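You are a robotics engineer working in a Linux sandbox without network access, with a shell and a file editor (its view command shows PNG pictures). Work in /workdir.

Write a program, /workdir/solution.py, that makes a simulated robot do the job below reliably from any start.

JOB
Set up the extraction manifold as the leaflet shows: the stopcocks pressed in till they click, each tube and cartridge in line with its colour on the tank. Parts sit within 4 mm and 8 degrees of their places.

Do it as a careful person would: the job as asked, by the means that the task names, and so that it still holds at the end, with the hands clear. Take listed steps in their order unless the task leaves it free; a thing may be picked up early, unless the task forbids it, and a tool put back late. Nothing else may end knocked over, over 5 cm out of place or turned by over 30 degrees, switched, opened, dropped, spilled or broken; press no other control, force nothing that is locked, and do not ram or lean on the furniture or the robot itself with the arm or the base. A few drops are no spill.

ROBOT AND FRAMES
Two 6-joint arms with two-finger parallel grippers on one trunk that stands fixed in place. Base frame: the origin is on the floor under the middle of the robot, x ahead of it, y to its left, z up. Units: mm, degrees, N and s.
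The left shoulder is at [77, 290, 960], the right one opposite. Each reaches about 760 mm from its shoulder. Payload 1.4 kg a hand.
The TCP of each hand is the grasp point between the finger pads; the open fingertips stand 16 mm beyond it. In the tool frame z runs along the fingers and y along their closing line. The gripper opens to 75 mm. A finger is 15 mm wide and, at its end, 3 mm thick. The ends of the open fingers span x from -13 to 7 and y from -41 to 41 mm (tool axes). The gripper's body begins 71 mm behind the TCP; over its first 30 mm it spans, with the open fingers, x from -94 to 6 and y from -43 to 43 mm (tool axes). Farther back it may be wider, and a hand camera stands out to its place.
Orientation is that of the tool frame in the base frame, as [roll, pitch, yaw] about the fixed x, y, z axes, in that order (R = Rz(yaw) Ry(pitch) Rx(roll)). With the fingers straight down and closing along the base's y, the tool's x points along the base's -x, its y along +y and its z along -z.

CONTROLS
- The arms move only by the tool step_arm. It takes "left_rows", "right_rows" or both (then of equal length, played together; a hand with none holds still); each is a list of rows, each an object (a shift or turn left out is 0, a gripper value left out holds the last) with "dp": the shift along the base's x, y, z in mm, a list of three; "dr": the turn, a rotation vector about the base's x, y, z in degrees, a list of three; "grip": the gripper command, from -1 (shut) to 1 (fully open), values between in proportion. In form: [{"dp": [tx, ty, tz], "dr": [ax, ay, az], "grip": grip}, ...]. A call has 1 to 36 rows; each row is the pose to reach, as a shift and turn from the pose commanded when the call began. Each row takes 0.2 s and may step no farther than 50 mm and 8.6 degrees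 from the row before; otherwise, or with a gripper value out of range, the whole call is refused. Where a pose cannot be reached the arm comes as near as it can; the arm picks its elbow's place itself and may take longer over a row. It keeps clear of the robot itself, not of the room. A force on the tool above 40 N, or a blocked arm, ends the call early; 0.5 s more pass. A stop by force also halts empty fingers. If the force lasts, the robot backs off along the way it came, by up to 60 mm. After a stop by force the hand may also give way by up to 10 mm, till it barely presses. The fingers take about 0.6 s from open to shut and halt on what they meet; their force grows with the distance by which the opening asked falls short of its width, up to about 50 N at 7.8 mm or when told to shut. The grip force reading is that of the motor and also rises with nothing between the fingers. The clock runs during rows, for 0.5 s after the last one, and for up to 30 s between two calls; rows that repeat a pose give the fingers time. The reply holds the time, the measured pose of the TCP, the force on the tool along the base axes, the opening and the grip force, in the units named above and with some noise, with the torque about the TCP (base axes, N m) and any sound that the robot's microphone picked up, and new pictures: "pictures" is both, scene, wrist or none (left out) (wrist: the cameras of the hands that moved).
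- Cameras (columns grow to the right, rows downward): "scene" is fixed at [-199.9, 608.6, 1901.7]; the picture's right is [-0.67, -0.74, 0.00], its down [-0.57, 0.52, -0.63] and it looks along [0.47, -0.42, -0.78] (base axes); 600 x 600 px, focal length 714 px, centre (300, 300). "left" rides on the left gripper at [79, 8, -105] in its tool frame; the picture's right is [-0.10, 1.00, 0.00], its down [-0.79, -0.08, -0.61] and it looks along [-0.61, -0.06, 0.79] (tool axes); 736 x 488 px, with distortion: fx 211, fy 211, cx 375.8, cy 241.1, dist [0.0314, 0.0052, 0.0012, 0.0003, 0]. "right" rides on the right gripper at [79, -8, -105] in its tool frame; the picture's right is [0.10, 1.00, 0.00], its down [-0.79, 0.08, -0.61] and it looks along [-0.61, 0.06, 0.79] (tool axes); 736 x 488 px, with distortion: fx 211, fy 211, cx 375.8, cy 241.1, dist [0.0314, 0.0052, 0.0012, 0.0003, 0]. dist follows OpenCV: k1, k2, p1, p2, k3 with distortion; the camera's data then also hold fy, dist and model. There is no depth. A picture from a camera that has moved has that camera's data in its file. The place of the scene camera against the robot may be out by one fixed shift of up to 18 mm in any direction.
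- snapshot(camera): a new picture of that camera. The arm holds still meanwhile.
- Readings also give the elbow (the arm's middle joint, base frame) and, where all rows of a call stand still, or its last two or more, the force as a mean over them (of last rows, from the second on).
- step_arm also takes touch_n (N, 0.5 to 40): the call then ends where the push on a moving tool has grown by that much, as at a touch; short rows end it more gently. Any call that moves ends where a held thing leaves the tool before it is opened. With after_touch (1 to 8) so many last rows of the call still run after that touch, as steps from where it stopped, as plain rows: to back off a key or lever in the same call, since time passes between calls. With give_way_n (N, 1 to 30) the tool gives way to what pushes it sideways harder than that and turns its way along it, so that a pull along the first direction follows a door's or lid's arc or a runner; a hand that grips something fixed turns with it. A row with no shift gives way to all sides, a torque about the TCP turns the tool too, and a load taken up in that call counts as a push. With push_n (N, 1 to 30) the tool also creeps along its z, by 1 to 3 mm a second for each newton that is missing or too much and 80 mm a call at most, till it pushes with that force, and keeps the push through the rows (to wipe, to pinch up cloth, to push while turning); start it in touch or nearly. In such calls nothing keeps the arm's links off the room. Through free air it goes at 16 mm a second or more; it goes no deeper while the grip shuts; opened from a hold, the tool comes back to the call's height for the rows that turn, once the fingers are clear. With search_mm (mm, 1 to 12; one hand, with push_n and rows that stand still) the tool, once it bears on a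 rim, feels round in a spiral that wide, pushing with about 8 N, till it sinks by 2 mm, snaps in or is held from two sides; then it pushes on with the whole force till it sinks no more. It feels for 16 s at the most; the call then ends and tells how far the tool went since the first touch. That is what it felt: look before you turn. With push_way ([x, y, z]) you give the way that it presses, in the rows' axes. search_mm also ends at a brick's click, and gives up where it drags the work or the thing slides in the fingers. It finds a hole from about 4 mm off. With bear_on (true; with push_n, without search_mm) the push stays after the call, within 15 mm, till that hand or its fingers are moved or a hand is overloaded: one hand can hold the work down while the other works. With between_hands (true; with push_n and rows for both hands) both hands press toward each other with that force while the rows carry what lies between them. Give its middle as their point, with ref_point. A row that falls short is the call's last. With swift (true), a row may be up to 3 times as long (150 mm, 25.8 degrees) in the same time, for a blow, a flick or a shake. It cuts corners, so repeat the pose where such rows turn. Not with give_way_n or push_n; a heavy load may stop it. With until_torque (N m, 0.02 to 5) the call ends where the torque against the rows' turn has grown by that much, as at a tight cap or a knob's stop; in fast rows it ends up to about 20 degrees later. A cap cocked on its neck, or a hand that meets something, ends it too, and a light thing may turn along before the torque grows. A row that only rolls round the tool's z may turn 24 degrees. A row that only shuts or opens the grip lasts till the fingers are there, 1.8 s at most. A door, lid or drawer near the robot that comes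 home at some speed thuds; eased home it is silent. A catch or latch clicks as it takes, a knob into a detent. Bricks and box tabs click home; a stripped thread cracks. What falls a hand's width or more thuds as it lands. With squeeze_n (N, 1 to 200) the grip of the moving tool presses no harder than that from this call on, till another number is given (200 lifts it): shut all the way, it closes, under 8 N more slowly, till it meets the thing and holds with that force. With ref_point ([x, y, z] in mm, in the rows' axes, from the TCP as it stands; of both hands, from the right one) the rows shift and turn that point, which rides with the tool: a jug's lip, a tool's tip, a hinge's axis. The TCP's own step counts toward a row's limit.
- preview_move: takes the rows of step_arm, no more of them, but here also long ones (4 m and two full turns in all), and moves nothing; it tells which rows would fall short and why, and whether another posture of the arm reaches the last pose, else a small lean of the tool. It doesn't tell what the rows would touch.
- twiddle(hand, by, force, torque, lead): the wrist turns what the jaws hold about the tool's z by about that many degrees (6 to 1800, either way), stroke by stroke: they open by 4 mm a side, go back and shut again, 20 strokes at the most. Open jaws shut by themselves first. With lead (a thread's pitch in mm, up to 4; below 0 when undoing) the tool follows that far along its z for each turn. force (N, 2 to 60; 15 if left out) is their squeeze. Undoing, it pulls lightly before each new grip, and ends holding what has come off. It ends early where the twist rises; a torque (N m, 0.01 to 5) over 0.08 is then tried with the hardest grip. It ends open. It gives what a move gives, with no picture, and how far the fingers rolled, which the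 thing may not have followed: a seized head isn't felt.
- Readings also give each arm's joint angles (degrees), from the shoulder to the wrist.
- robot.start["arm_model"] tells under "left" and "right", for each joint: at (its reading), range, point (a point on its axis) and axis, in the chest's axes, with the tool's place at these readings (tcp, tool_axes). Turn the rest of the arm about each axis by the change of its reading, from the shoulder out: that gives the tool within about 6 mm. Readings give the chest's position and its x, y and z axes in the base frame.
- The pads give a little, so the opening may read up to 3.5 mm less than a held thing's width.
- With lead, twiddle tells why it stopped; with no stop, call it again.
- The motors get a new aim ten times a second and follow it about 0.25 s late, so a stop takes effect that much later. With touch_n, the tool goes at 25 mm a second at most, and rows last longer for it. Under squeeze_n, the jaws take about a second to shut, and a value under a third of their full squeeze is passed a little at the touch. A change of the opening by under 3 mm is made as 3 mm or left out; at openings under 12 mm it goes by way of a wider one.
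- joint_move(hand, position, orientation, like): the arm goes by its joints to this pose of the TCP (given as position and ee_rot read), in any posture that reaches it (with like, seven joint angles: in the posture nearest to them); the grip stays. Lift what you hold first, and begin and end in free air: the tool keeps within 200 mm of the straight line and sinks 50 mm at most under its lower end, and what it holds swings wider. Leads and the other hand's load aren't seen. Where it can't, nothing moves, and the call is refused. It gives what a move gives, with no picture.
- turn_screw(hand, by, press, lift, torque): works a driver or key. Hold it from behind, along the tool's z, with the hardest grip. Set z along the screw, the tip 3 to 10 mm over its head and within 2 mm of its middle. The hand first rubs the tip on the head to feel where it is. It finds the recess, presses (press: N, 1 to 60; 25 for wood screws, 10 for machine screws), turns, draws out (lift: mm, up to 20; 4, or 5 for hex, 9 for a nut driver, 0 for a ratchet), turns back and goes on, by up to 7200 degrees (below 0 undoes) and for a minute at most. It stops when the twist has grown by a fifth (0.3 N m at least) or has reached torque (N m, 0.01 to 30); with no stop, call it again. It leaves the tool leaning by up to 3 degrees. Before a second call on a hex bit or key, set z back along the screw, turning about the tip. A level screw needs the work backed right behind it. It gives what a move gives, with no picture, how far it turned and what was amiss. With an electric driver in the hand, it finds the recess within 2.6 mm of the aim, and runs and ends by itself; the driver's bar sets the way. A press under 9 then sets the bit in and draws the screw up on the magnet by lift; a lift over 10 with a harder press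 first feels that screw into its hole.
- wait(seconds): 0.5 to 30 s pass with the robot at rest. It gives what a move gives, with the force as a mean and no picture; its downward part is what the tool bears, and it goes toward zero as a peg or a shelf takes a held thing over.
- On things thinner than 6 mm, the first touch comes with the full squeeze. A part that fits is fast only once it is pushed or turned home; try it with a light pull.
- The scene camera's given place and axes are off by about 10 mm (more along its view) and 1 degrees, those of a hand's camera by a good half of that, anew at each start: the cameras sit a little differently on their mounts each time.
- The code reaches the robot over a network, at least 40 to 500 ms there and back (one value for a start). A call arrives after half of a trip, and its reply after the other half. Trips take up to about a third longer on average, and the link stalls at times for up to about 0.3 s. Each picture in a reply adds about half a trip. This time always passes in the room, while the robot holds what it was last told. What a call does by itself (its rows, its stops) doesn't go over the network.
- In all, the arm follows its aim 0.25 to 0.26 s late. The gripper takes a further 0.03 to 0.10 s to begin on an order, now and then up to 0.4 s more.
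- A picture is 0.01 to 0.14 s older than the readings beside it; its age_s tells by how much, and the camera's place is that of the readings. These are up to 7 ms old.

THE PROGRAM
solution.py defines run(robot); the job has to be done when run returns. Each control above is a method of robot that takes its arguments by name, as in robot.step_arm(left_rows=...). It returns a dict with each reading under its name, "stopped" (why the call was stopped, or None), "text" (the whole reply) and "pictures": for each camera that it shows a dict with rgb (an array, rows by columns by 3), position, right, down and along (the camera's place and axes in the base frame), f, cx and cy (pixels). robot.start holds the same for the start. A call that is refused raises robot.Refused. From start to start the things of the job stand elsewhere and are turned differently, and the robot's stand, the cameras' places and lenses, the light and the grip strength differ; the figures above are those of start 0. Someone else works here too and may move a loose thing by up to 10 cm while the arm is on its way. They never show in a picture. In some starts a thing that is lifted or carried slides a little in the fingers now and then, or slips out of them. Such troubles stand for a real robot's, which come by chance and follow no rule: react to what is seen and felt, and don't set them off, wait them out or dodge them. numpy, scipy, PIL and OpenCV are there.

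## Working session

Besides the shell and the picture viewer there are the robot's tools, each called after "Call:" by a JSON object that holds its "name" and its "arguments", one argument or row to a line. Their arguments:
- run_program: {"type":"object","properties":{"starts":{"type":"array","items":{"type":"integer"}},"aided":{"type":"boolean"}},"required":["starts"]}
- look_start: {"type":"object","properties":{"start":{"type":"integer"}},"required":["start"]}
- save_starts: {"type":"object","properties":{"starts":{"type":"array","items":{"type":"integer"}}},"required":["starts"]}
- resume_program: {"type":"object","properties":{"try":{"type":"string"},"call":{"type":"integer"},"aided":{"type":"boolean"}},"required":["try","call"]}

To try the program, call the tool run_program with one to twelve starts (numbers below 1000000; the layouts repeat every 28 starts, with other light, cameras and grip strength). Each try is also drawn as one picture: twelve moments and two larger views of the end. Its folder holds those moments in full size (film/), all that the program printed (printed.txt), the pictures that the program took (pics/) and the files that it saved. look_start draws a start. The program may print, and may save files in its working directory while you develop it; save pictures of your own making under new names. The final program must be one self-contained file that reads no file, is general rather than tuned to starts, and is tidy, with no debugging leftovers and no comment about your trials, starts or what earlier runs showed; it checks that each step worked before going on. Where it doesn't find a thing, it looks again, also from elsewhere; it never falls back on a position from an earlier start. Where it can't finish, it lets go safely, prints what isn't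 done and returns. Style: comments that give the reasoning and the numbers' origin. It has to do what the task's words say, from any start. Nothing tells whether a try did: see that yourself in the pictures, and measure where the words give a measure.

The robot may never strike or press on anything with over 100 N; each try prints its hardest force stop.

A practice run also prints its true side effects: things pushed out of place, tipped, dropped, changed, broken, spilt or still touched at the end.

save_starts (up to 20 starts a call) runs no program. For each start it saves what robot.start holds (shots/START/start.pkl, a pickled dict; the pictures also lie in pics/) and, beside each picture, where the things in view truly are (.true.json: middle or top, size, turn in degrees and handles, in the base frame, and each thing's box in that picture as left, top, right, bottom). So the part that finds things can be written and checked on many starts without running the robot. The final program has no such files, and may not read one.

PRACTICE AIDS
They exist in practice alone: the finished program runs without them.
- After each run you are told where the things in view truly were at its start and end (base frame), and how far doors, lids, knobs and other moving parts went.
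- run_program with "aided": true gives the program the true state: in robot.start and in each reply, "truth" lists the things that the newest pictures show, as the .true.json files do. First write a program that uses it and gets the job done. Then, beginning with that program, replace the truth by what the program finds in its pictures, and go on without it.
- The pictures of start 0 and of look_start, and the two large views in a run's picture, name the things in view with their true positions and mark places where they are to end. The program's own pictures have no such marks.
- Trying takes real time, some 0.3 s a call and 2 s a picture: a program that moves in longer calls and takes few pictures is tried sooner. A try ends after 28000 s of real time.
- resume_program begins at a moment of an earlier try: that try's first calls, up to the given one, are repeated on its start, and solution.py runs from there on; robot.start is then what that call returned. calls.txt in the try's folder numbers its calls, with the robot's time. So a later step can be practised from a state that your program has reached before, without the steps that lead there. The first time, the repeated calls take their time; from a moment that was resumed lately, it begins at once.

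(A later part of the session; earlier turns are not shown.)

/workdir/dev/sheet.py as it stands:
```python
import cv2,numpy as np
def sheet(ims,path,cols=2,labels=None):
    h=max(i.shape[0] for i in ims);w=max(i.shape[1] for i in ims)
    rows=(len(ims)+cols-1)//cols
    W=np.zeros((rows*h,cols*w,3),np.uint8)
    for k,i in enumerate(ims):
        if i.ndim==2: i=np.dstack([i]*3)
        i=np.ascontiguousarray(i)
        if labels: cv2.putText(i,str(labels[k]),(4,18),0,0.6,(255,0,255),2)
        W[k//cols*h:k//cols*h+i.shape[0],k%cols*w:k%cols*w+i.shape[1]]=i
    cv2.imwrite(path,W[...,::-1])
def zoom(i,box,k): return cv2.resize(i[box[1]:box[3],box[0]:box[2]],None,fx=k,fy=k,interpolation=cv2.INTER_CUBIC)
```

```bash
cd /workdir && cat dev/debug.py dev/resume.py dev/vs.py && ls runs/007_start1 | head -50 && cut -c1-260 runs/007_start1/log.txt | head -150
```

```text
# ======== development hooks
import pickle, time, os, traceback
np.set_printoptions(precision=1, suppress=True, linewidth=200)
_LOG = open("log.txt", "w"); _N = [0]; _T0 = time.time()
def _p(*w):
    print(_N[0], *[np.round(x, 1) if isinstance(x, (float, np.floating)) else x for x in w], file=_LOG, flush=True)
Job.note = lambda self, *w: _p("*", *w)
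class _Robot:
    def __init__(s, r): s.r = r; s.start = r.start; s.Refused = r.Refused; s.truth = None; s.calls = []
    def __getattr__(s, n):
        def call(**k):
            rep = getattr(s.r, n)(**k); _N[0] += 1
            if rep.get("truth"): s.truth = rep["truth"]
            extra = {a: b for a, b in rep.items() if not a.startswith(("left", "right", "chest")) and a not in ("text", "pictures", "truth", "time_s", "taken") and b}
            if n != "snapshot":
                h = "left" if "left_rows" in k else "right"; rows = k.get(h + "_rows", [{"dp": [0], "dr": [0]}])
                _p("   ", n[:4], h[0], len(rows), np.array(rows[-1]["dp"]), np.array(rows[-1]["dr"]), {a: b for a, b in k.items() if "rows" not in a} or "", "->", rep[h + "_position"], "F", rep[h + "_force"], "w", rep[h + "_width"], rep[h + "_finger_force"], extra or "")
            s.calls.append((n, k, {a: b for a, b in rep.items() if a != "pictures"}))
            return rep
        return call
def _draw(W, arm, pic, k=2):
    im = cv2.resize(pic.rgb.astype(np.uint8), None, fx=k, fy=k, interpolation=cv2.INTER_CUBIC)
    for p in W.outlines(arm.camera()[0], pic, [t for t in W.things if t.known()])[2]:
        cv2.circle(im, tuple(int(round(a)) for a in (p + .5) * k - .5), 1, (255, 0, 255), -1)
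    return im[::-1, ::-1, ::-1]
def _state(W):
    ix = lambda p: None if p is None else W.things.index(p) if isinstance(p, Thing) else p.name
    return dict(mean=W.belief.mean.copy(), cov=W.belief.cov.copy(), things=[(ix(t.parent), t.local, t.found, t.votes.copy()) for t in W.things],
                arms={t.parent.name: {k: getattr(t.parent, k, None) for k in ("reading", "angles", "width", "load", "grey", "lens")} for t in W.things if t.name == "fingers"})
_look = Hand.look
def _look2(self, *a, **k):
    st = _state(self.world); before = self.pose(); held = self.other.held or self.held
    h0 = held and inverse(held.parent.pose()) @ held.pose()
    pic, shares = _look(self, *a, **k)
    by = {}
    for t, v in shares.items(): by.setdefault(t.name[:5] + ("B" if "board" in t.name else "") + ("*" if t is held else ""), []).append(v)
    _p("  look", self.name[0], "jump", difference(self.pose(), before), " ".join("%s %.2f" % (n, min(v)) for n, v in by.items()), ("held", difference(inverse(held.parent.pose()) @ held.pose(), h0)) if held else "")
    if DEBUG_PICS: cv2.imwrite("v%04d.jpg" % _N[0], _draw(self.world, self, pic), [cv2.IMWRITE_JPEG_QUALITY, 80])
    st["cov"] = st["cov"][np.triu_indices(len(st["cov"]))]; st["arm"] = self.name
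    if DEBUG_STATE: pickle.dump(st, open("s%04d.pkl" % _N[0], "wb"))
    return pic, shares
Hand.look = _look2
_search = World.search
def _search2(self, arm, picture, thing, *a, **k):
    r = _search(self, arm, picture, thing, *a, **k); _p("  search", arm.name[0], thing.name, r, [float(v) for v in self.last_shares], thing.pose()[:3, 3]); return r
World.search = _search2
DEBUG_PICS = DEBUG_STATE = True
_run = run
def run(robot):
    r = _Robot(robot)
    try: _run(r)
    except Exception: _p(traceback.format_exc()); print(traceback.format_exc()[-400:])
    finally:
        pickle.dump(({k: v for k, v in robot.start.items()}, r.calls), open("calls.pkl", "wb")); print("real %.0f" % (time.time() - _T0))


def _restore(job, st):
    W = job.world; n = len(st["mean"]); C = np.zeros((n, n)); C[np.triu_indices(n)] = st["cov"]
    W.belief.mean, W.belief.cov = st["mean"].copy(), C + C.T - np.diag(np.diag(C))
    hands = {h.name: h for h in job.hands}
    for t, (p, local, found, votes) in zip(W.things, st["things"]):
        t.parent = None if p is None else hands[p] if isinstance(p, str) else W.things[p]
        t.local, t.found = local, found
        if votes.shape == t.votes.shape: t.votes = votes
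        if isinstance(t, Part) and isinstance(p, str): hands[p].held = t
    for name, d in st["arms"].items():
        for k, v in d.items():
            if v is not None: setattr(hands[name], k, v)
        hands[name].fingers.shape = finger_shape(hands[name].width)
def _resumed(robot, tries):
    """tries: list of (first folder, state file); picks the one whose reading fits."""
    best = None
    for first, state in tries:
        st = pickle.load(open("/workdir/runs/" + state, "rb"))
        if "left_position" not in robot.start: best = (0, first, st); break
        d = sum(norm(st["arms"][h]["reading"][:3, 3] - robot.start[h + "_position"]) for h in ("left", "right"))
        if best is None or d < best[0]: best = (d, first, st)
    _p("resumed", best[:2])
    robot.start = pickle.load(open("/workdir/runs/" + best[1] + "/calls.pkl", "rb"))[0]
    job = Job(robot); _restore(job, best[2]); return job
import sys,cv2,numpy as np
sys.path.insert(0,'/workdir/dev')
from sheet import sheet
# vs.py run box scale n n n
d=sys.argv[1];b=[int(x) for x in sys.argv[2].split(',')];k=float(sys.argv[3]);ns=sys.argv[4:]
ims=[cv2.resize(cv2.imread('/workdir/runs/%s/v%04d.jpg'%(d,int(n)))[2*b[1]:2*b[3],2*b[0]:2*b[2],::-1],None,fx=k/2,fy=k/2,interpolation=cv2.INTER_AREA if k<2 else cv2.INTER_CUBIC) for n in ns]
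sheet(ims,'/workdir/tmp/s0.png',max(1,min(len(ims),int(1600//ims[0].shape[1]))),labels=ns)
calls.pkl
calls.txt
film
film.png
log.txt
pics
printed.txt
s0005.pkl
s0008.pkl
s0014.pkl
s0016.pkl
s0025.pkl
s0026.pkl
s0033.pkl
s0034.pkl
s0045.pkl
s0046.pkl
s0055.pkl
s0056.pkl
s0059.pkl
s0060.pkl
s0063.pkl
s0064.pkl
s0067.pkl
s0068.pkl
s0071.pkl
s0072.pkl
s0075.pkl
s0076.pkl
s0079.pkl
s0080.pkl
s0083.pkl
s0084.pkl
s0087.pkl
s0088.pkl
s0091.pkl
s0092.pkl
s0095.pkl
s0096.pkl
s0099.pkl
s0100.pkl
s0111.pkl
s0112.pkl
s0116.pkl
s0119.pkl
s0121.pkl
s0123.pkl
s0131.pkl
s0132.pkl
s0135.pkl
0 resumed (np.float64(0.7404918347287176), '006_start1')
1     step l 3 [-0.6  1.3 60. ] [-0.  0. -0.]  -> [543.9, 40.6, 989.8] F [-1.9, 0.4, 0.0] w 31.2 0.1 
2     step l 13 [-141.9  286.4    9.2] [0.9 2.  9.3]  -> [401.4, 328.3, 995.9] F [3.4, -0.1, 1.6] w 31.2 0.0 
2 * plan stopcock 55.0 110.0 110.0 6.3 4.7
3     step r 10 [-155.  -178.6   -2.3] [ 1.9 -5.1 -2.1]  -> [385.2, -369.3, 931.2] F [2.8, -0.5, 0.1] w 25.8 0.1 
4     step r 5 [  -2.5   -0.3 -120.2] [-0.  0.  0.]  -> [381.1, -369.2, 812.4] F [0.6, 1.0, 2.8] w 25.8 0.1 
5   look r jump [ 0.8  0.1  0.5 -0.  -0.1  0.2] tank 0.98 cartrB 1.00 lid 0.35 tube 0.31 stopc 0.58 cartr 0.53 
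6     step r 1 [ 0.4 -0.5 -5.6] [-0.1 -0.2 -0. ]  -> [381.5, -369.9, 806.6] F [-0.1, -0.2, 2.0] w 25.8 0.0 
7     step r 4 [ -0.3  -0.1 -31.3] [-0.2 -0.2  0. ] {'touch_n': 10} -> [381.6, -368.4, 774.6] F [-0.5, -0.7, 2.1] w 25.8 0.0 
8   look r jump [ 0.2 -1.2 -0.2 -0.1  0.  -0.1] tank 1.00 cartrB 0.24 lid 0.53 stopc 0.28 cartr 0.52 
9     step r 1 [-0.4 -0.4  0.7] [ 0.2  0.4 -0.1]  -> [381.8, -369.1, 775.4] F [0.6, -1.1, -1.3] w 25.8 0.1 
10     step r 1 [-0.5  0.1  0.1] [ 0.  -0.  -0.1]  -> [381.1, -370.0, 776.2] F [0.0, -0.3, -0.4] w 25.8 0.0 
11     step r 1 [ 0.1  0.8 -0.5] [ 0.1 -0.   0.1]  -> [381.0, -368.4, 775.2] F [-0.9, 0.1, 1.0] w 25.8 0.1 
12     step r 1 [ 0.2 -0.6  0.3] [ 0.1 -0.  -0.1]  -> [380.9, -369.4, 775.4] F [0.3, -0.4, -0.2] w 25.8 0.0 
13     step r 2 [0. 0. 0.] [0. 0. 0.]  -> [381.0, -369.3, 775.4] F [-2.0, 0.4, -0.3] w 11.0 50.6 
13 * gripped 11.0 [-0.4  0.1  0.2 -0.  -0.   0.1]
14   look r jump [-0.2  0.4  0.1  0.  -0.   0.1] tank 0.98 cartrB 0.11 lid 0.40 stopc 0.35 stopc* 0.71 cartr 0.53 ('held', array([ 0.1,  0.1,  0.1, -0.4, -0.1, -0.4]))
15     step r 8 [ 0.7  0.1 45.3] [-0. -0. -0.]  -> [382.6, -369.3, 819.6] F [0.3, 0.4, -2.4] w 11.0 51.1 
16   look r jump [ 0.4 -0.5 -0.1 -0.   0.1  0.1] tank 0.96 cartrB 0.95 lid 0.47 tube 0.56 stopc 0.59 stopc* 0.24 cartr 0.67 ('held', array([-0., -0.,  0., -0.,  0., -0.]))
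17     step l 6 [133.  -44.3  -0.9] [ -4.8 -18.2 -25.1]  -> [531.7, 284.7, 995.6] F [-3.3, 0.2, -1.5] w 31.2 0.1 
18     step l 3 [  1.5  -0.9 -52.2] [-0.2 -0.2 -0.3]  -> [534.8, 283.2, 944.0] F [1.6, 0.3, 1.6] w 31.2 0.0 
19     step r 5 [  1.4   0.6 115.2] [-0.  -0.1 -0. ]  -> [383.1, -369.8, 936.6] F [1.9, -0.8, -0.3] w 11.0 51.3 
20     step r 22 [155.7 505.2   9.1] [ 2.  -2.4 -1.6]  -> [540.0, 134.6, 945.2] F [-5.6, -6.3, -0.6] w 11.0 51.4 
21     step r 1 [ -1.2   0.8 -12.1] [-0.1  0.3 -0.2]  -> [538.5, 135.9, 934.1] F [0.7, -0.6, 0.5] w 11.0 50.7 
22     step r 2 [  0.1  -0.2 -10.4] [ 0.  -0.1  0. ]  -> [538.5, 136.0, 924.7] F [0.7, -0.2, 1.3] w 11.0 50.7 
23     step r 1 [ 0.1 -0.3 -2.9] [ 0.  -0.1  0. ]  -> [538.2, 136.3, 921.8] F [0.6, -0.8, 1.6] w 11.0 51.0 
24     step r 1 [ 0.4 -0.5 -0.5] [ 0.  -0.1  0. ]  -> [538.6, 135.6, 921.1] F [-1.1, -1.8, -0.4] w 11.0 51.4 
25   look l jump [ 0.5  1.   0.   0.1 -0.1  0. ] tank 0.87 tube B 1.00 rack 0.20 lid 0.78 tube 0.00 stopc* 0.29 ('held', array([ 0., -0.,  0., -0.,  0., -0.]))
26   look r jump [ 0.5 -0.9 -0.4  0.1  0.1 -0.1] tube B 0.93 rack 0.35 lid 0.63 tube 0.00 stopc* 0.43 ('held', array([-0. , -0. , -0. ,  0.1,  0. , -0.2]))
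26 * lined up [ 0.5 -1.  -0.5 -0.2  0.2 -0.1]
27     step r 1 [-0.5  0.8  0.4] [ 0.1 -0.2  0.1]  -> [537.9, 137.0, 916.7] F [-0.1, 0.1, -1.0] w 11.0 51.2 
28     step r 1 [ 0.1 -0.5  3.8] [-0.1  0.1  0. ]  -> [537.9, 137.4, 920.3] F [-0.2, -1.2, -0.9] w 11.0 50.8 
29     step r 1 [ 0.1 -0.9  0.9] [-0.1  0.1 -0.1]  -> [538.2, 137.1, 922.0] F [2.5, 2.5, -0.5] w 11.0 51.5 
30     step r 1 [-0.1 -0.7 -0.5] [-0.2  0.2 -0. ]  -> [538.4, 136.3, 924.1] F [1.0, 0.4, -0.4] w 11.0 51.4 
31     step r 1 [-0.2 -0.1 -2.2] [0.1 0.1 0.1]  -> [537.1, 134.8, 919.2] F [4.3, 5.6, 0.5] w 11.0 50.8 
32     step r 1 [0.9 1.  1.7] [ 0.3 -0.1  0.1]  -> [538.4, 135.8, 922.5] F [-2.9, -2.5, -1.3] w 11.0 51.0 
33   look l jump [ 0.1 -0.1 -0.2  0.  -0.  -0. ] tank 0.76 tube B 1.00 rack 0.18 lid 0.75 tube 0.00 stopc* 0.46 ('held', array([ 0.1, -0. , -0.3, -0.2, -0.4, -0.1]))
34   look r jump [ 0.3 -0.9 -0.3  0.1 -0.  -0.1] tube B 0.94 rack 0.36 lid 0.76 tube 0.00 stopc* 0.48 ('held', array([-0. ,  0. ,  0. , -0. ,  0.1, -0.1]))
34 * lined up [ 0.2 -1.4  1.   0.1 -0.4 -0. ]
35     step r 1 [ 0.   1.2 -0.8] [-0.   0.3  0. ]  -> [538.6, 137.0, 924.1] F [-2.6, -4.8, -0.5] w 11.0 51.5 
36     step r 1 [-0.1  0.1 -2.2] [-0.2  0.3  0.1]  -> [538.8, 137.8, 921.7] F [-1.2, -3.5, -0.1] w 11.0 51.5 
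37     step r 1 [-0.2 -0.7 -0.3] [-0.1  0.3  0. ]  -> [538.6, 136.6, 920.4] F [2.4, 1.8, 0.0] w 11.0 51.1 
38     step r 1 [-0.1  0.2  0.8] [ 0.2 -0.2 -0. ]  -> [538.6, 136.4, 920.5] F [1.3, 2.0, 0.5] w 11.0 51.5 
39     step r 1 [-0.1  0.3  0.7] [ 0.2 -0.2 -0. ]  -> [537.8, 136.5, 918.8] F [2.2, 2.9, -0.1] w 11.0 51.5 
40     step r 1 [0.6 0.2 2. ] [ 0.3 -0.2 -0.1]  -> [538.2, 135.8, 920.6] F [1.2, 2.9, -0.7] w 11.0 51.2 
41     step r 1 [0.3 0.7 0.6] [-0.1 -0.1 -0.1]  -> [538.2, 135.8, 920.6] F [3.0, 2.6, -0.1] w 11.0 51.1 
42     step r 1 [0.3 0.6 0.6] [-0. -0.  0.]  -> [540.2, 138.2, 925.9] F [-3.3, -4.2, -0.4] w 11.0 51.0 
43     step r 1 [-1.3 -1.4 -3.7] [-0.4  0.3 -0.1]  -> [538.8, 137.7, 923.7] F [0.8, 0.7, 0.1] w 11.0 51.1 
44     step r 1 [-0.1 -1.  -2. ] [-0.2  0.1 -0.1]  -> [538.1, 136.0, 917.6] F [2.3, 2.4, 0.4] w 11.0 50.6 
45   look l jump [ 0.4 -0.   0.2  0.  -0.1  0. ] tank 0.75 tube B 1.00 rack 0.20 lid 0.82 tube 0.00 stopc* 0.50 ('held', array([ 0.1, -0. , -0.1, -0. ,  0.3, -0. ]))
46   look r jump [ 0.1  0.2  0.6 -0.1  0.   0.1] tank 0.91 tube B 0.49 rack 0.32 lid 0.82 tube 0.00 stopc* 0.55 ('held', array([ 0.1,  0. , -0. , -0.1,  0.1, -0.1]))
46 * lined up [-1.2 -0.5 -3.3 -0.4  0.6  0.3]
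47     step r 1 [0.7 0.1 2.6] [ 0.3 -0.5 -0.2]  -> [538.7, 137.0, 923.0] F [-2.9, -3.9, -0.3] w 11.0 51.1 
48     step r 1 [ 0.2 -0.7 -1.6] [ 0.2 -0.3 -0.1]  -> [539.2, 134.6, 918.7] F [3.5, 4.3, 0.0] w 11.0 51.0 
49     step r 1 [-0.2  1.2  1.8] [ 0.2 -0.1  0.2]  -> [538.9, 135.7, 920.3] F [3.3, 4.4, -1.0] w 11.0 51.2 
50     step r 1 [-0.   0.3  0.6] [-0.   0.   0.1]  -> [538.3, 135.4, 919.2] F [2.5, 2.9, -0.7] w 11.0 51.5 
51     step r 1 [0.5 0.6 1.5] [ 0.1 -0.1  0. ]  -> [539.2, 137.0, 922.8] F [-0.9, -1.4, -1.2] w 11.0 50.6 
52     step r 1 [-0.3 -0.7 -1.4] [-0.2  0.1  0.1]  -> [538.3, 137.0, 921.4] F [1.5, 2.3, -0.3] w 11.0 50.7 
53     step r 1 [ 0.4 -0.7 -0.2] [-0.   0.1  0. ]  -> [538.7, 135.6, 919.5] F [-0.2, -0.2, -0.7] w 11.0 51.2 
54     step r 1 [0.1 0.4 1.3] [ 0.1 -0.1  0.1]  -> [538.5, 136.1, 920.0] F [-0.7, -0.9, -0.8] w 11.0 51.1 
55   look l jump [ 0.1 -0.2 -0.1  0.  -0.  -0. ] tank 0.71 tube B 1.00 rack 0.21 lid 0.78 tube 0.00 stopc* 0.50 ('held', array([-0. ,  0. , -0. , -0. , -0.1,  0. ]))
56   look r jump [ 0.2 -1.  -0.5  0.1  0.1  0. ] tube B 0.94 rack 0.33 lid 0.90 tube 0.00 stopc* 0.59 ('held', array([-0.1, -0. ,  0.1,  0. ,  0. , -0.1]))
56 * lined up [-0.4 -1.1 -1.9 -0.  -0.  -0.1]
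57     step r 3 [ 0.  0. -2.] [0. 0. 0.]  -> [538.3, 136.2, 920.3] F [-0.5, -0.3, -0.4] w 11.0 51.2 
57 * press 0 [-0.6 -0.9  9.4  0.   0.   0. ] [-1.1 -1.1 -0.4] [-0.2 -1.  -0.6  0.1  0.1  0. ] 
58     step r 3 [ 0.  0. -2.] [0. 0. 0.]  -> [538.7, 135.9, 918.5] F [-0.4, -1.4, 0.6] w 11.0 50.8 
59   look r jump [-0.1  0.1  0.1  0.  -0.  -0. ] tank 1.00 tube B 0.94 rack 0.39 lid 0.93 tube 0.00 stopc* 0.64 ('held', array([ 0. ,  0. ,  0. ,  0.1,  0. , -0.2]))
60   look l jump [ 0.1 -0.1 -0.1  0.  -0.  -0. ] tank 0.74 tube B 1.00 rack 0.17 lid 0.79 tube 0.00 stopc* 0.50 ('held', array([-0.1, -0. , -0.1, -0. , -0.2,  0. ]))
60 * press 1 [-0.2 -1.   8.  -0.1 -0.2  0. ] [ 0.1 -0.  -0.1] [-0.2 -0.7 -0.3  0.1  0.   0. ] 
61     step r 3 [ 0.  0. -2.] [0. 0. 0.]  -> [539.3, 135.9, 918.5] F [1.2, 1.8, 0.3] w 11.0 51.8 
61 * press 2 [ 0.4 -0.8  8.1  0.1 -0.3  0.2] [-0.   0.   0.7] [-0.2 -0.6 -0.3  0.1  0.   0. ] 
62     step r 3 [ 0.  0. -2.] [0. 0. 0.]  -> [539.2, 135.9, 916.7] F [0.0, -0.4, 0.2] w 11.0 51.2 
63   look r jump [-0.3  0.8  0.6  0.1  0.   0. ] tank 1.00 tube B 0.94 rack 0.39 lid 0.95 tube 0.00 stopc* 0.59 ('held', array([ 0. , -0. ,  0.1, -0. ,  0.1, -0. ]))
64   look l jump [ 0.1 -0.1 -0.1  0.  -0.  -0. ] tank 0.75 tube B 1.00 rack 0.18 lid 0.82 tube 0.00 stopc* 0.54 ('held', array([-0.1, -0. , -0.1, -0. , -0.2,  0. ]))
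64 * press 3 [ 0.   0.1  6.9  0.2 -0.4  0.3] [0.3 0.5 0.9] [-0.5  0.3  0.3  0.1  0.   0. ] 
65     step r 3 [ 0.  0. -2.] [0. 0. 0.]  -> [538.9, 135.3, 913.3] F [1.1, 2.6, -0.1] w 11.0 50.6 
65 * press 4 [-0.2 -0.7  3.5  0.1 -0.3  0.2] [1.8 2.  0.7] [-0.4  0.2  0.3  0.1  0.   0. ] 
66     step r 3 [ 0.  0. -2.] [0. 0. 0.]  -> [538.7, 135.5, 911.7] F [0.3, 1.5, 1.1] w 11.0 50.8 
67   look r jump [-0.  -0.2 -0.2  0.1  0.   0.1] tank 1.00 tube B 0.94 rack 0.35 lid 0.97 tube 0.00 stopc* 0.62 ('held', array([-0. ,  0.1, -0. , -0. ,  0.2, -0.3]))
68   look l jump [ 0.1 -0.1 -0.  -0.  -0.  -0. ] tank 0.70 tube B 1.00 rack 0.15 lid 0.80 tube 0.00 stopc* 0.54 ('held', array([-0.1, -0. , -0.1,  0.1,  0.2, -0. ]))
68 * press 5 [-0.4 -0.6  1.8 -0.2 -0.1  0.4] [0.4 1.1 1. ] [-0.4  0.1  0.   0.2  0.1  0.1] 
69     step r 3 [ 0.  0. -2.] [0. 0. 0.]  -> [539.9, 136.0, 910.9] F [2.0, 2.5, 1.9] w 11.0 51.0 
69 * press 6 [ 1.1 -0.   1.   0.1 -0.5  0.4] [1.8 2.  1.9] [-0.4  0.1  0.   0.1  0.   0.1] 
70     step r 3 [ 0.  0. -2.] [0. 0. 0.]  -> [539.9, 136.3, 910.5] F [-3.1, -3.4, 1.0] w 11.0 51.1 
71   look r jump [-0.   0.2  0.4  0.1 -0.1  0. ] tank 1.00 tube B 0.94 rack 0.40 lid 0.83 tube 0.00 stopc* 0.52 ('held', array([-0. ,  0.1,  0. , -0.2,  0.1,  0.1]))
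72   look l jump [-0.1 -0.2 -0.1  0.  -0.  -0. ] tank 0.79 tube B 1.00 rack 0.16 lid 0.70 tube 0.00 stopc* 0.46 ('held', array([-0.1, -0. , -0. ,  0. ,  0.1, -0. ]))
72 * press 7 [ 1.2  0.6  1.1  0.2 -0.4  0.6] [-3.4 -3.9  1.4] [-0.4  0.3  0.4  0.2 -0.   0.1] 
73     step r 3 [ 0.  0. -2.] [0. 0. 0.]  -> [540.7, 136.9, 910.2] F [-0.7, -0.5, 0.7] w 11.0 51.2 
73 * press 8 [ 2.1  1.2  0.7  0.3 -0.6  0.6] [-1.5 -1.4  2.2] [-0.3  0.2  0.4  0.2 -0.   0.1] 
74     step r 3 [ 0.  0. -2.] [0. 0. 0.]  -> [541.8, 137.0, 910.2] F [-0.7, 0.1, 4.1] w 11.0 50.8 
75   look r jump [-0.4  0.2 -0.   0.1 -0.2  0.1] tank 1.00 tube B 0.94 rack 0.41 lid 0.62 tube 0.00 stopc* 0.58 ('held', array([ 0.2,  0.1,  0.1, -0.3,  0.3,  0.2]))
76   look l jump [ 0.1 -0.1 -0.1  0.  -0.  -0. ] tank 0.76 tube B 1.00 rack 0.16 lid 0.39 tube 0.00 stopc* 0.54 ('held', array([-0. , -0. , -0.2, -0. , -0.2,  0.1]))
76 * press 9 [ 3.   1.4  0.7  0.8 -0.9  0.6] [-1.3 -0.2  4.7] [-0.7  0.3  0.3  0.2 -0.2  0.1] 
77     step r 3 [ 0.  0. -2.] [0. 0. 0.]  -> [541.8, 137.2, 909.9] F [0.3, 0.9, 6.3] w 11.0 51.6 
77 * press 10 [ 3.3  1.4  0.3  0.5 -1.2  0.6] [-0.3  0.8  6.5] [-0.6  0.3  0.3  0.2 -0.2  0.1] 
78     step r 3 [ 0.  0. -2.] [0. 0. 0.]  -> [541.7, 137.1, 909.2] F [-2.3, -0.6, 7.3] w 11.0 51.0 
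79   look r jump [-0.   0.2  1.   0.  -0.2  0.1] tank 1.00 tube B 0.94 rack 0.43 lid 0.63 tube 0.00 stopc* 0.65 ('held', array([-0.1,  0. , -0.1, -0. ,  0.1, -0.2]))
80   look l jump [ 0.1 -0.2 -0.1  0.  -0.  -0. ] tank 0.76 tube B 1.00 rack 0.17 lid 0.43 tube 0.00 stopc* 0.48 ('held', array([-0.1, -0. ,  0. ,  0. , -0. ,  0. ]))
80 * press 11 [ 3.4  1.5  0.8  0.3 -1.6  0.7] [-1.8 -0.1  7.6] [-0.6  0.4  1.3  0.2 -0.3  0.2] 
81     step r 3 [ 0.  0. -2.] [0. 0. 0.]  -> [542.1, 137.2, 908.7] F [-3.8, -2.5, 8.2] w 11.0 51.0 
81 * press 12 [ 3.9  1.5  0.2  0.2 -1.8  0.8] [-3.3 -0.8  9.2] [-0.5  0.4  1.2  0.2 -0.3  0.1] 
82     step r 3 [ 0.  0. -2.] [0. 0. 0.]  -> [542.4, 137.1, 908.3] F [-4.0, -1.2, 10.2] w 11.0 51.5 
83   look r jump [-0.5  0.4  1.   0.1 -0.2  0.1] tank 1.00 tube B 0.94 rack 0.42 lid 0.66 tube 0.00 stopc* 0.65 ('held', array([-0.1,  0. , -0.2,  0.1,  0.2, -0.1]))
84   look l jump [ 0.  -0.2  0.   0.  -0.  -0. ] tank 0.58 tube B 1.00 rack 0.27 lid 0.45 tube 0.00 stopc* 0.50 ('held', array([ 0.1, -0. , -0.1, -0. ,  0.2, -0. ]))
84 * press 13 [ 3.8  1.6  0.8 -0.2 -1.9  0.7] [-4.8 -1.7 10.6] [-1.   0.7  2.   0.3 -0.5  0.2] 
85     step r 3 [ 0.  0. -2.] [0. 0. 0.]  -> [542.5, 137.5, 908.0] F [-5.9, -1.2, 9.5] w 11.0 50.6 
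85 * press 14 [ 4.2  1.9  0.3 -0.1 -2.1  0.7] [-5.2 -1.9 11.5] [-0.9  0.6  1.8  0.2 -0.4  0.2] 
86     step r 3 [ 0.  0. -2.] [0. 0. 0.]  -> [542.7, 137.4, 907.4] F [-5.5, -3.4, 10.3] w 11.0 50.9 
87   look r jump [-0.3 -0.1  1.2 -0.  -0.1 -0.1] tank 1.00 tube B 0.94 rack 0.39 lid 0.62 tube 0.00 stopc* 0.62 ('held', array([-0.3,  0.1, -0.2, -0. ,  0. , -0.1]))
88   look l jump [-0.1 -0.   0.1  0.  -0.  -0. ] tank 0.62 tube B 1.00 rack 0.18 lid 0.43 tube 0.00 stopc* 0.52 ('held', array([ 0.1, -0. , -0.1,  0. ,  0.4, -0.1]))
88 * press 15 [ 4.   1.8  1.  -0.4 -2.   0.6] [-6.5 -3.3 11.3] [-1.2  0.5  2.8  0.2 -0.5  0. ] 
89     step r 3 [ 0.  0. -2.] [0. 0. 0.]  -> [542.9, 137.7, 907.0] F [-6.4, -2.5, 11.9] w 11.0 51.2 
89 * press 16 [ 4.6  2.   0.3 -0.4 -2.3  0.4] [-6.6 -3.  12.5] [-1.   0.4  2.5  0.2 -0.5  0. ] 
90     step r 3 [ 0.  0. -2.] [0. 0. 0.]  -> [543.6, 138.1, 906.3] F [-11.5, -8.2, 12.6] w 11.4 50.6 
91   look r jump [-0.9 -0.3  1.5  0.1 -0.2 -0. ] tank 1.00 tube B 0.94 rack 0.43 lid 0.64 tube 0.00 stopc* 0.69 ('held', array([-0.4,  0.2, -0.3, -0.1,  0.1,  0.1]))
92   look l jump [-0.2  0.   0.2  0.  -0.  -0. ] tank 0.60 tube B 1.00 rack 0.18 lid 0.39 tube 0.00 stopc* 0.48 ('held', array([ 0. , -0. ,  0.1,  0.1,  0.5, -0.1]))
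92 * press 17 [ 4.6  2.2  1.3 -0.5 -2.   0.4] [-11.6  -8.2  12.4] [-1.8  0.   3.7  0.3 -0.6  0. ] 
93     step r 3 [ 0.  0. -2.] [0. 0. 0.]  -> [544.5, 138.3, 906.3] F [-8.0, -3.7, 13.9] w 11.0 50.2 
93 * press 18 [ 5.9  2.5  0.9 -0.3 -2.2  0.4] [-8.  -4.2 13.8] [-1.5  0.   3.2  0.2 -0.6  0. ] 
94     step r 3 [ 0.  0. -2.] [0. 0. 0.]  -> [544.9, 138.5, 905.9] F [-9.2, -4.7, 14.3] w 11.0 50.7 
95   look r jump [-1.5 -0.2  0.9  0.2 -0.6 -0.2] tank 1.00 tube B 0.94 rack 0.43 lid 0.60 tube 0.00 stopc* 0.58 ('held', array([-0.3,  0.1, -0.2, -0.2,  0.3, -0.2]))
96   look l jump [ 0.1 -0.   0.   0.  -0.  -0. ] tank 0.19 tube B 1.00 rack 0.08 lid 0.30 tube 0.00 stopc* 0.62 ('held', array([ 0.2, -0.1,  0.1,  0.2,  1.2, -0.1]))
96 * press 19 [ 5.4  2.6  1.2 -0.9 -1.7  0.2] [-8.8 -5.  14.3] [-2.9 -0.2  3.8  0.4 -1.1 -0.2] 
97     step r 3 [ 0.  0. -2.] [0. 0. 0.]  -> [546.2, 139.0, 905.4] F [-9.4, -5.5, 13.3] w 11.0 50.3 
97 * press 20 [ 7.4  3.3  0.2 -0.7 -1.9  0.3] [-9.6 -6.1 14.5] [-2.4 -0.2  3.2  0.3 -0.9 -0.1] 
98     step r 3 [ 0.  0. -2.] [0. 0. 0.]  -> [547.6, 139.1, 905.5] F [-10.4, -7.0, 14.2] w 11.0 51.2 
99   look r jump [-2.4 -0.8  1.1  0.2 -0.7 -0.4] tube B 0.90 rack 0.46 lid 0.54 tube 0.00 stopc* 0.65 ('held', array([-0.4,  0.2, -0.3, -0.3,  0.1, -0. ]))
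100   look l jump [-0.  -0.  -0.1  0.  -0.  -0. ] tank 0.01 tube B 1.00 rack 0.08 lid 0.27 tube 0.00 stopc* 0.42 ('held', array([ 0. , -0.1, -0. ,  0.1,  0.3, -0. ]))
100 * press 21 [ 7.1  2.9  1.5 -0.4 -2.5 -0. ] [-9.7 -6.2 15.2] [-4.4 -0.9  3.7  0.5 -1.5 -0.5] 
101     step r 3 [0. 0. 2.] [0. 0. 0.]  -> [547.6, 139.4, 905.7] F [-8.2, -3.0, 15.0] w 11.4 50.8 
102     step r 3 [0. 0. 2.] [0. 0. 0.]  -> [547.3, 139.6, 905.9] F [-9.1, -5.1, 13.9] w 11.4 51.0 
103     step r 3 [0. 0. 2.] [0. 0. 0.]  -> [546.5, 139.8, 905.6] F [-8.4, -4.5, 10.9] w 11.0 50.6 
104     step r 3 [0. 0. 2.] [0. 0. 0.]  -> [546.4, 139.9, 905.9] F [-6.6, -5.6, 9.7] w 11.0 51.0 
105     step r 3 [0. 0. 2.] [0. 0. 0.]  -> [546.1, 139.8, 906.7] F [-6.7, -4.9, 7.6] w 11.0 50.9 
106     step r 3 [0. 0. 2.] [0. 0. 0.]  -> [546.0, 139.7, 907.4] F [-4.0, -3.8, 5.9] w 11.0 50.7 
107     step r 3 [0. 0. 2.] [0. 0. 0.]  -> [546.0, 139.8, 907.9] F [-3.4, -3.6, 3.7] w 11.0 50.9 
108     step r 3 [0. 0. 2.] [0. 0. 0.]  -> [546.2, 139.9, 908.3] F [-3.2, -3.6, 4.0] w 11.0 50.7 
109     step r 2 [0. 0. 0.] [0. 0. 0.]  -> [540.6, 136.7, 898.2] F [-2.6, -3.5, -0.8] w 19.4 0.1 
110     step r 7 [ 0.4 -1.  40. ] [-0.  0. -0.]  -> [539.2, 135.3, 932.2] F [-0.1, 0.6, -1.2] w 19.4 0.0 
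111   look r jump [-0.5 -0.2 -0.9 -0.1  0.   0. ] tube B 0.44 rack 0.03 lid 0.21 tube 0.00 stopc 0.26 
112   look l jump [ 0.1  0.2 -0.   0.  -0.   0. ] tank 0.02 tube B 1.00 rack 0.17 lid 0.28 tube 0.00 stopc 0.00 
112 * released [0. 0. 0. 0. 0. 0.]
112 * plan cartridge 65.0 100.0 130.0 7.5 3.3
113     step r 1 [ 0.1 -0.3 12. ] [-0.  0. -0.]  -> [539.2, 134.6, 944.5] F [-2.3, -3.5, -0.9] w 19.4 0.2 
114     step r 16 [ -95.8 -381.2   -7.8] [ 1.5 -8.2 -9.1]  -> [444.1, -245.8, 939.2] F [2.1, 1.3, 0.9] w 29.3 0.1 
115     step r 5 [  -2.9   -0.5 -104.8] [-0.7 -0.2  0.4]  -> [439.9, -247.4, 836.7] F [-0.6, 0.6, 1.8] w 29.3 0.0 
116   look r jump [ 0.4  0.7  0.1  0.  -0.   0.1] tank 0.73 cartrB 0.93 rack 0.57 lid 0.39 tube 0.00 stopc 0.13 cartr 0.59 
117     step r 1 [ 0.7  0.1 -5.9] [-0.2 -0.1  0.1]  -> [440.1, -247.1, 829.4] F [-0.6, 0.2, 1.8] w 29.3 0.1 
118     step r 4 [  0.3   0.1 -30.2] [ 0.1 -0.1 -0.1] {'touch_n': 10} -> [440.9, -245.8, 798.0] F [-0.8, 0.2, 2.3] w 29.3 0.0 
119   look r jump [-0.4 -0.9 -0.1  0.1 -0.1 -0.1] tank 0.72 cartrB 0.08 rack 0.72 lid 0.48 tube 0.00 stopc 0.35 cartr 0.00 
```

```bash
cd /workdir && grep -n -i "click" runs/007_start1/log.txt runs/007_start1/calls.txt | cut -c1-300; grep -E "\* (press|lined|rel|grip)" runs/007_start1/log.txt | tail -32 | cut -c1-200; python - <<'E'
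import pickle
s,c=pickle.load(open('/workdir/runs/007_start1/calls.pkl','rb'))
print(c[95][2]['text'] if 'text' in c[95][2] else '')
print(c[96][2]['text'])
print([ (i,k) for i,x in enumerate(c) for k in x[2] if not k.startswith(('left','right','chest')) and k not in('text','time_s','stopped')][:20])
E
```

```text
89 * press 16 [ 4.6  2.   0.3 -0.4 -2.3  0.4] [-6.6 -3.  12.5] [-1.   0.4  2.5  0.2 -0.5  0. ] 
92 * press 17 [ 4.6  2.2  1.3 -0.5 -2.   0.4] [-11.6  -8.2  12.4] [-1.8  0.   3.7  0.3 -0.6  0. ] 
93 * press 18 [ 5.9  2.5  0.9 -0.3 -2.2  0.4] [-8.  -4.2 13.8] [-1.5  0.   3.2  0.2 -0.6  0. ] 
96 * press 19 [ 5.4  2.6  1.2 -0.9 -1.7  0.2] [-8.8 -5.  14.3] [-2.9 -0.2  3.8  0.4 -1.1 -0.2] 
97 * press 20 [ 7.4  3.3  0.2 -0.7 -1.9  0.3] [-9.6 -6.1 14.5] [-2.4 -0.2  3.2  0.3 -0.9 -0.1] 
100 * press 21 [ 7.1  2.9  1.5 -0.4 -2.5 -0. ] [-9.7 -6.2 15.2] [-4.4 -0.9  3.7  0.5 -1.5 -0.5] 
112 * released [0. 0. 0. 0. 0. 0.]
120 * gripped 16.7 [-0.9 -0.2 -1.2  0.   0.1  0.2]
132 * lined up [ 0.3 -0.4  0.   0.  -0.  -0.2]
133 * press 0 [ 0.2 -0.4 10.1  0.1 -0.  -0.1] [0.1 0.3 1.3] [ 0.6 -0.2  0.2  0.  -0.  -0.1] 
136 * press 1 [ 1.9  1.   6.4  0.7 -0.7 -0.9] [ 0.  -0.1  1.3] [ 0.8 -0.  -1.1  0.3 -0.  -0.2] 
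137 * press 2 [ 2.1  1.5  6.3  0.7 -0.8 -0.9] [-2.6 -2.5  1.5] [ 0.8 -0.  -1.1  0.2 -0.  -0.2] 
140 * press 3 [ 3.3  2.3  7.6  1.3 -1.  -1.1] [0.9 0.6 2.4] [ 0.6 -0.2 -1.   0.4 -0.1 -0.3] 
141 * press 4 [ 3.8  2.7  5.3  1.4 -1.1 -1.1] [0.8 0.5 1. ] [ 0.5 -0.1 -0.9  0.3 -0.1 -0.2] 
144 * press 5 [ 3.3  2.3  2.4  1.  -0.4 -1.4] [0.6 0.5 1.6] [-0.3 -0.2 -0.9  0.3 -0.1 -0.4] 
145 * press 6 [ 2.8  2.5 -0.7  0.9 -0.3 -1.3] [-0.6 -0.6  1.1] [-0.3 -0.2 -0.7  0.3 -0.1 -0.3] 
148 * press 7 [ 3.6  2.6 -2.2  1.  -0.4 -1.4] [-2.  -1.2  1.5] [-0.3 -0.2 -0.7  0.3 -0.1 -0.3] 
149 * press 8 [ 4.1  3.4 -2.7  1.2 -0.7 -1.4] [-0.  -0.3  3. ] [-0.3 -0.2 -0.6  0.2 -0.1 -0.3] 
152 * press 9 [ 4.9  4.3 -2.1  1.3 -0.7 -1.4] [-1.1 -1.2  3.5] [-0.2 -0.2 -0.   0.4 -0.2 -0.3] 
153 * press 10 [ 5.8  5.  -1.9  1.7 -1.2 -1.3] [1.1 0.4 3.6] [-0.2 -0.2 -0.   0.3 -0.2 -0.2] 
156 * press 11 [ 6.9  5.9 -1.7  2.1 -1.9 -1.4] [-0.1 -0.4  4. ] [ 0.  -0.3  0.4  0.4 -0.3 -0.4] 
157 * press 12 [ 7.2  6.7 -1.9  2.3 -2.1 -1.3] [-0.4 -0.6  4.4] [ 0.  -0.2  0.3  0.3 -0.2 -0.4] 
160 * press 13 [ 8.2  7.  -1.5  2.7 -2.5 -1.4] [-0.9 -0.8  4.5] [ 0.2 -0.3  0.6  0.4 -0.3 -0.4] 
161 * press 14 [ 8.9  7.5 -1.9  2.8 -2.6 -1.3] [-1.8 -1.9  4.9] [ 0.2 -0.3  0.5  0.4 -0.3 -0.3] 
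164 * press 15 [ 9.8  8.3 -1.3  3.3 -3.1 -1.4] [-0.6 -0.9  5.1] [ 0.5 -0.2  0.9  0.5 -0.4 -0.4] 
165 * press 16 [10.7  8.8 -1.7  3.6 -3.4 -1.3] [-0.8 -0.8  5.7] [ 0.4 -0.2  0.8  0.4 -0.3 -0.3] 
168 * press 17 [11.8 10.1 -0.6  4.1 -3.6 -1.3] [-0.3 -0.7  6.1] [ 0.6 -0.2  1.4  0.5 -0.5 -0.3] 
169 * press 18 [12.2 11.  -0.8  4.3 -3.7 -1.1] [-0.2 -0.7  6.6] [ 0.5 -0.2  1.2  0.4 -0.4 -0.3] 
172 * press 19 [13.2 11.5  0.   4.4 -3.7 -1.3] [-0.6 -0.8  6.6] [ 0.9 -0.4  1.7  0.5 -0.5 -0.4] 
173 * press 20 [14.3 12.3 -0.6  4.6 -4.  -1.2] [-0.5 -0.7  7.2] [ 0.8 -0.4  1.5  0.5 -0.4 -0.3] 
176 * press 21 [15.3 13.3  0.6  4.9 -4.2 -1.2] [-0.8 -1.3  7.5] [ 0.7 -0.4  2.1  0.5 -0.5 -0.4] 
186 * released [ 0.6  0.3 -0.3 -0.8  1.1 -0. ]
taken
time_s: 563.1
left_position: [534.3, 283.0, 942.1]
left_ee_rot: [-178.0, 47.3, 157.6]
left_force: [-0.1, -0.5, 0.0]
left_mean force: [0.13, -0.1, 0.14]
left_wrist_torque: [0.02, 0.03, 0.02]
left_width: 31.2
left_finger_force: 0.1
left_joint angles: [-3.4, 17.4, 0.0, 102.6, 16.4, 69.5, -18.4]
left_elbow: [158.9, 306.0, 1212.0]
right_position: [546.2, 139.0, 905.4]
right_ee_rot: [-171.7, 59.1, -153.0]
right_force: [-9.4, -5.5, 13.3]
right_mean force: [-9.61, -6.09, 14.46]
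right_wrist_torque: [-0.06, 0.12, -0.01]
right_width: 11.0
right_finger_force: 50.3
right_joint angles: [47.7, 56.1, 0.0, 56.3, 12.0, 115.9, 11.7]
right_elbow: [220.9, -122.9, 1107.2]
right joints allow a turn about the tool's z of: [100.0, -130.0]
chest position: [-0.6, -0.1, 959.8]
chest axes: [[1.0, 0.0, 0.0005], [0.0, 1.0, 0.0002], [-0.0005, -0.0002, 1.0]]
[(0, 'truth'), (1, 'truth'), (2, 'truth'), (3, 'truth'), (4, 'taken'), (4, 'truth'), (5, 'truth'), (6, 'truth'), (7, 'taken'), (7, 'truth'), (8, 'truth'), (9, 'truth'), (10, 'truth'), (11, 'truth'), (12, 'truth'), (13, 'taken'), (13, 'truth'), (14, 'truth'), (15, 'taken'), (15, 'truth')]
```

View /workdir/runs/007_start1/film.png

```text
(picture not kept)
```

```bash
cd /workdir && python - <<'E'
import pickle,numpy as np
s,c=pickle.load(open('/workdir/runs/007_start1/calls.pkl','rb'))
print(c[57][2]['truth'][:2])
for i,(n,k,r) in enumerate(c):
    if n=='snapshot' and i>50:
        t=r.get('truth') or []
        o=[]
        for x in t:
            p=x.get('middle') or x.get('top') or x.get('position')
            if ('stopcock' in x['name'] or 'cartridge' in x['name']) and p[2]>850 or 'lid' in x['name']:
                o.append((x['name'][-8:],p,x.get('turn') if 'turn' in x else '',x.get('size')))
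        print(i+1,k['camera'][0],o)
E
head -c 1500 runs/007_start1/calls.txt | tail -c 300; tail -5 runs/007_start1/calls.txt
```

```text
[{'name': 'manifold tank', 'centre': [529.0, 29.0, 802.0], 'size': [260.0, 110.0, 125.0], 'yaw': -89.0, 'tilt': 0, 'foot_top_z': [740.0, 865.0]}, {'name': 'manifold rack', 'centre': [544.0, 40.0, 803.0], 'size': [219.0, 65.0, 110.0], 'yaw': -89.0, 'tilt': 0, 'foot_top_z': [748.0, 858.0]}]
rm
65 94.2 s step_arm
66 95.8 s step_arm
67 97.3 s step_arm
68 98.5 s step_arm
69 99.5 s step_arm
70 99.7 s snapshot
71 100.3 s snapshot
72 102.1 s step_arm
73 104.2 s step_arm
74 104.4 s snapshot
75 105.1 s snapshot
76 106.8 s step_arm
77 109.1 s step_arm
78 110.3 s step_arm
79 110.5 s snapshot
80 524 677.8 s step_arm
525 679.0 s step_arm
526 681.1 s step_arm
527 681.3 s snapshot
528 682.4 s snapshotTraceback (most recent call last):
  File "<stdin>", line 10, in <module>
TypeError: 'NoneType' object is not subscriptable
```

```bash
cd /workdir && python - <<'E'
import pickle,numpy as np
s,c=pickle.load(open('/workdir/runs/007_start1/calls.pkl','rb'))
for i,(n,k,r) in enumerate(c):
    if n=='snapshot' and i>50:
        t=r.get('truth') or []
        o=[]
        for x in t:
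            p=x['centre']
            if ('stopcock' in x['name'] or 'cartridge' in x['name']) and p[2]>850 or 'lid' in x['name']:
                o.append("%s %s y%s t%s z%s"%(x['name'][-8:],p,x['yaw'],x['tilt'],x['foot_top_z']))
        print(i+1,k['camera'][0],o)
E
```

```text
55 l ['fold lid [542.0, 40.0, 869.0] y-89.0 t0 z[837.0, 901.0]']
56 r ['fold lid [542.0, 40.0, 869.0] y-89.0 t0 z[837.0, 901.0]']
59 r ['fold lid [542.0, 40.0, 869.0] y-89.0 t0 z[837.0, 901.0]']
60 l ['fold lid [542.0, 40.0, 869.0] y-89.0 t0 z[837.0, 901.0]']
63 r ['fold lid [542.0, 40.0, 869.0] y-89.0 t0 z[837.0, 901.0]']
64 l ['fold lid [542.0, 40.0, 869.0] y-89.0 t0 z[837.0, 901.0]']
67 r ['fold lid [542.0, 40.0, 869.0] y-89.0 t0 z[837.0, 901.0]']
68 l ['fold lid [542.0, 40.0, 869.0] y-89.0 t0 z[837.0, 901.0]']
71 r ['fold lid [542.0, 41.0, 869.0] y-89.0 t0 z[837.0, 901.0]']
72 l ['fold lid [542.0, 41.0, 869.0] y-89.0 t0 z[837.0, 901.0]']
75 r ['fold lid [544.0, 42.0, 869.0] y-89.0 t0 z[837.0, 901.0]']
76 l ['fold lid [544.0, 42.0, 869.0] y-89.0 t0 z[837.0, 901.0]']
79 r ['fold lid [544.0, 42.0, 869.0] y-89.0 t0 z[837.0, 901.0]']
80 l ['fold lid [544.0, 42.0, 869.0] y-89.0 t0 z[837.0, 901.0]']
83 r ['fold lid [544.0, 42.0, 869.0] y-89.0 t0 z[837.0, 901.0]']
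84 l ['fold lid [544.0, 42.0, 869.0] y-89.0 t0 z[837.0, 901.0]']
87 r ['fold lid [544.0, 42.0, 869.0] y-89.0 t0 z[837.0, 901.0]']
88 l ['fold lid [544.0, 42.0, 869.0] y-89.0 t0 z[837.0, 901.0]']
91 r ['fold lid [544.0, 42.0, 869.0] y-90.0 t0 z[837.0, 901.0]']
92 l ['fold lid [544.0, 42.0, 869.0] y-90.0 t0 z[837.0, 901.0]']
95 r ['fold lid [545.0, 43.0, 869.0] y-90.0 t0 z[837.0, 902.0]']
96 l ['fold lid [545.0, 43.0, 869.0] y-90.0 t0 z[837.0, 901.0]']
99 r ['fold lid [547.0, 43.0, 870.0] y-90.0 t1 z[837.0, 903.0]']
100 l ['fold lid [547.0, 43.0, 870.0] y-90.0 t1 z[837.0, 902.0]']
111 r ['fold lid [545.0, 44.0, 869.0] y-90.0 t0 z[837.0, 901.0]']
112 l ['fold lid [545.0, 44.0, 869.0] y-90.0 t0 z[837.0, 901.0]']
116 r ['fold lid [545.0, 44.0, 869.0] y-90.0 t0 z[837.0, 901.0]']
119 r ['fold lid [545.0, 44.0, 869.0] y-90.0 t0 z[837.0, 901.0]']
121 r ['fold lid [545.0, 44.0, 869.0] y-90.0 t0 z[837.0, 901.0]']
123 r ['fold lid [545.0, 44.0, 869.0] y-90.0 t0 z[837.0, 901.0]']
131 l ['fold lid [545.0, 44.0, 869.0] y-90.0 t0 z[837.0, 901.0]', 'artridge [541.0, 133.0, 948.0] y-61.0 t1 z[910.0, 986.0]']
132 r ['fold lid [545.0, 44.0, 869.0] y-90.0 t0 z[837.0, 901.0]', 'artridge [541.0, 133.0, 948.0] y-61.0 t1 z[910.0, 986.0]']
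135 r ['fold lid [545.0, 44.0, 869.0] y-90.0 t0 z[837.0, 901.0]', 'artridge [542.0, 134.0, 947.0] y-61.0 t1 z[909.0, 985.0]']
136 l ['fold lid [545.0, 44.0, 869.0] y-90.0 t0 z[837.0, 901.0]', 'artridge [542.0, 134.0, 947.0] y-61.0 t1 z[909.0, 985.0]']
139 r ['fold lid [545.0, 44.0, 869.0] y-90.0 t0 z[837.0, 901.0]', 'artridge [544.0, 136.0, 947.0] y-61.0 t1 z[909.0, 984.0]']
140 l ['fold lid [545.0, 44.0, 869.0] y-90.0 t0 z[837.0, 901.0]', 'artridge [544.0, 136.0, 947.0] y-62.0 t1 z[909.0, 984.0]']
143 r ['fold lid [545.0, 44.0, 869.0] y-90.0 t0 z[837.0, 901.0]', 'artridge [544.0, 136.0, 942.0] y-62.0 t1 z[905.0, 980.0]']
144 l ['fold lid [545.0, 44.0, 869.0] y-90.0 t0 z[837.0, 901.0]', 'artridge [544.0, 136.0, 942.0] y-62.0 t1 z[905.0, 980.0]']
147 r ['fold lid [545.0, 44.0, 869.0] y-90.0 t0 z[837.0, 901.0]', 'artridge [545.0, 136.0, 938.0] y-62.0 t1 z[900.0, 976.0]']
148 l ['fold lid [545.0, 44.0, 869.0] y-90.0 t0 z[837.0, 901.0]', 'artridge [545.0, 136.0, 938.0] y-62.0 t1 z[900.0, 976.0]']
151 r ['fold lid [545.0, 44.0, 869.0] y-90.0 t0 z[837.0, 901.0]', 'artridge [546.0, 137.0, 938.0] y-62.0 t2 z[900.0, 976.0]']
152 l ['fold lid [545.0, 44.0, 869.0] y-90.0 t0 z[837.0, 901.0]', 'artridge [546.0, 137.0, 938.0] y-62.0 t2 z[900.0, 976.0]']
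155 r ['fold lid [545.0, 44.0, 869.0] y-90.0 t0 z[837.0, 901.0]', 'artridge [546.0, 138.0, 938.0] y-63.0 t1 z[900.0, 976.0]']
156 l ['fold lid [545.0, 44.0, 869.0] y-90.0 t0 z[837.0, 901.0]', 'artridge [546.0, 138.0, 938.0] y-63.0 t1 z[900.0, 976.0]']
159 r ['fold lid [545.0, 44.0, 869.0] y-90.0 t0 z[837.0, 901.0]', 'artridge [547.0, 138.0, 938.0] y-64.0 t1 z[900.0, 976.0]']
160 l ['fold lid [545.0, 44.0, 869.0] y-90.0 t0 z[837.0, 901.0]', 'artridge [547.0, 138.0, 938.0] y-64.0 t1 z[900.0, 976.0]']
163 r ['fold lid [545.0, 44.0, 869.0] y-90.0 t0 z[837.0, 901.0]', 'artridge [547.0, 138.0, 938.0] y-64.0 t1 z[900.0, 976.0]']
164 l ['fold lid [545.0, 44.0, 869.0] y-90.0 t0 z[837.0, 901.0]', 'artridge [547.0, 138.0, 938.0] y-64.0 t1 z[900.0, 976.0]']
167 r ['fold lid [545.0, 44.0, 869.0] y-90.0 t0 z[837.0, 901.0]', 'artridge [548.0, 139.0, 938.0] y-65.0 t2 z[900.0, 976.0]']
168 l ['fold lid [545.0, 44.0, 869.0] y-90.0 t0 z[837.0, 901.0]', 'artridge [548.0, 139.0, 938.0] y-65.0 t2 z[900.0, 976.0]']
171 r ['fold lid [545.0, 44.0, 869.0] y-90.0 t0 z[837.0, 901.0]', 'artridge [548.0, 139.0, 938.0] y-66.0 t3 z[900.0, 976.0]']
172 l ['fold lid [545.0, 44.0, 869.0] y-90.0 t0 z[837.0, 901.0]', 'artridge [548.0, 139.0, 938.0] y-66.0 t3 z[900.0, 976.0]']
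175 r ['fold lid [545.0, 44.0, 869.0] y-90.0 t0 z[837.0, 901.0]', 'artridge [549.0, 140.0, 938.0] y-66.0 t4 z[900.0, 976.0]']
176 l ['fold lid [545.0, 44.0, 869.0] y-90.0 t0 z[837.0, 901.0]', 'artridge [549.0, 140.0, 938.0] y-66.0 t4 z[900.0, 976.0]']
185 r ['fold lid [545.0, 44.0, 869.0] y-90.0 t0 z[837.0, 901.0]', 'artridge [546.0, 138.0, 938.0] y-66.0 t0 z[900.0, 975.0]']
186 l ['fold lid [545.0, 44.0, 869.0] y-90.0 t0 z[837.0, 901.0]', 'artridge [546.0, 138.0, 938.0] y-66.0 t0 z[900.0, 975.0]']
```

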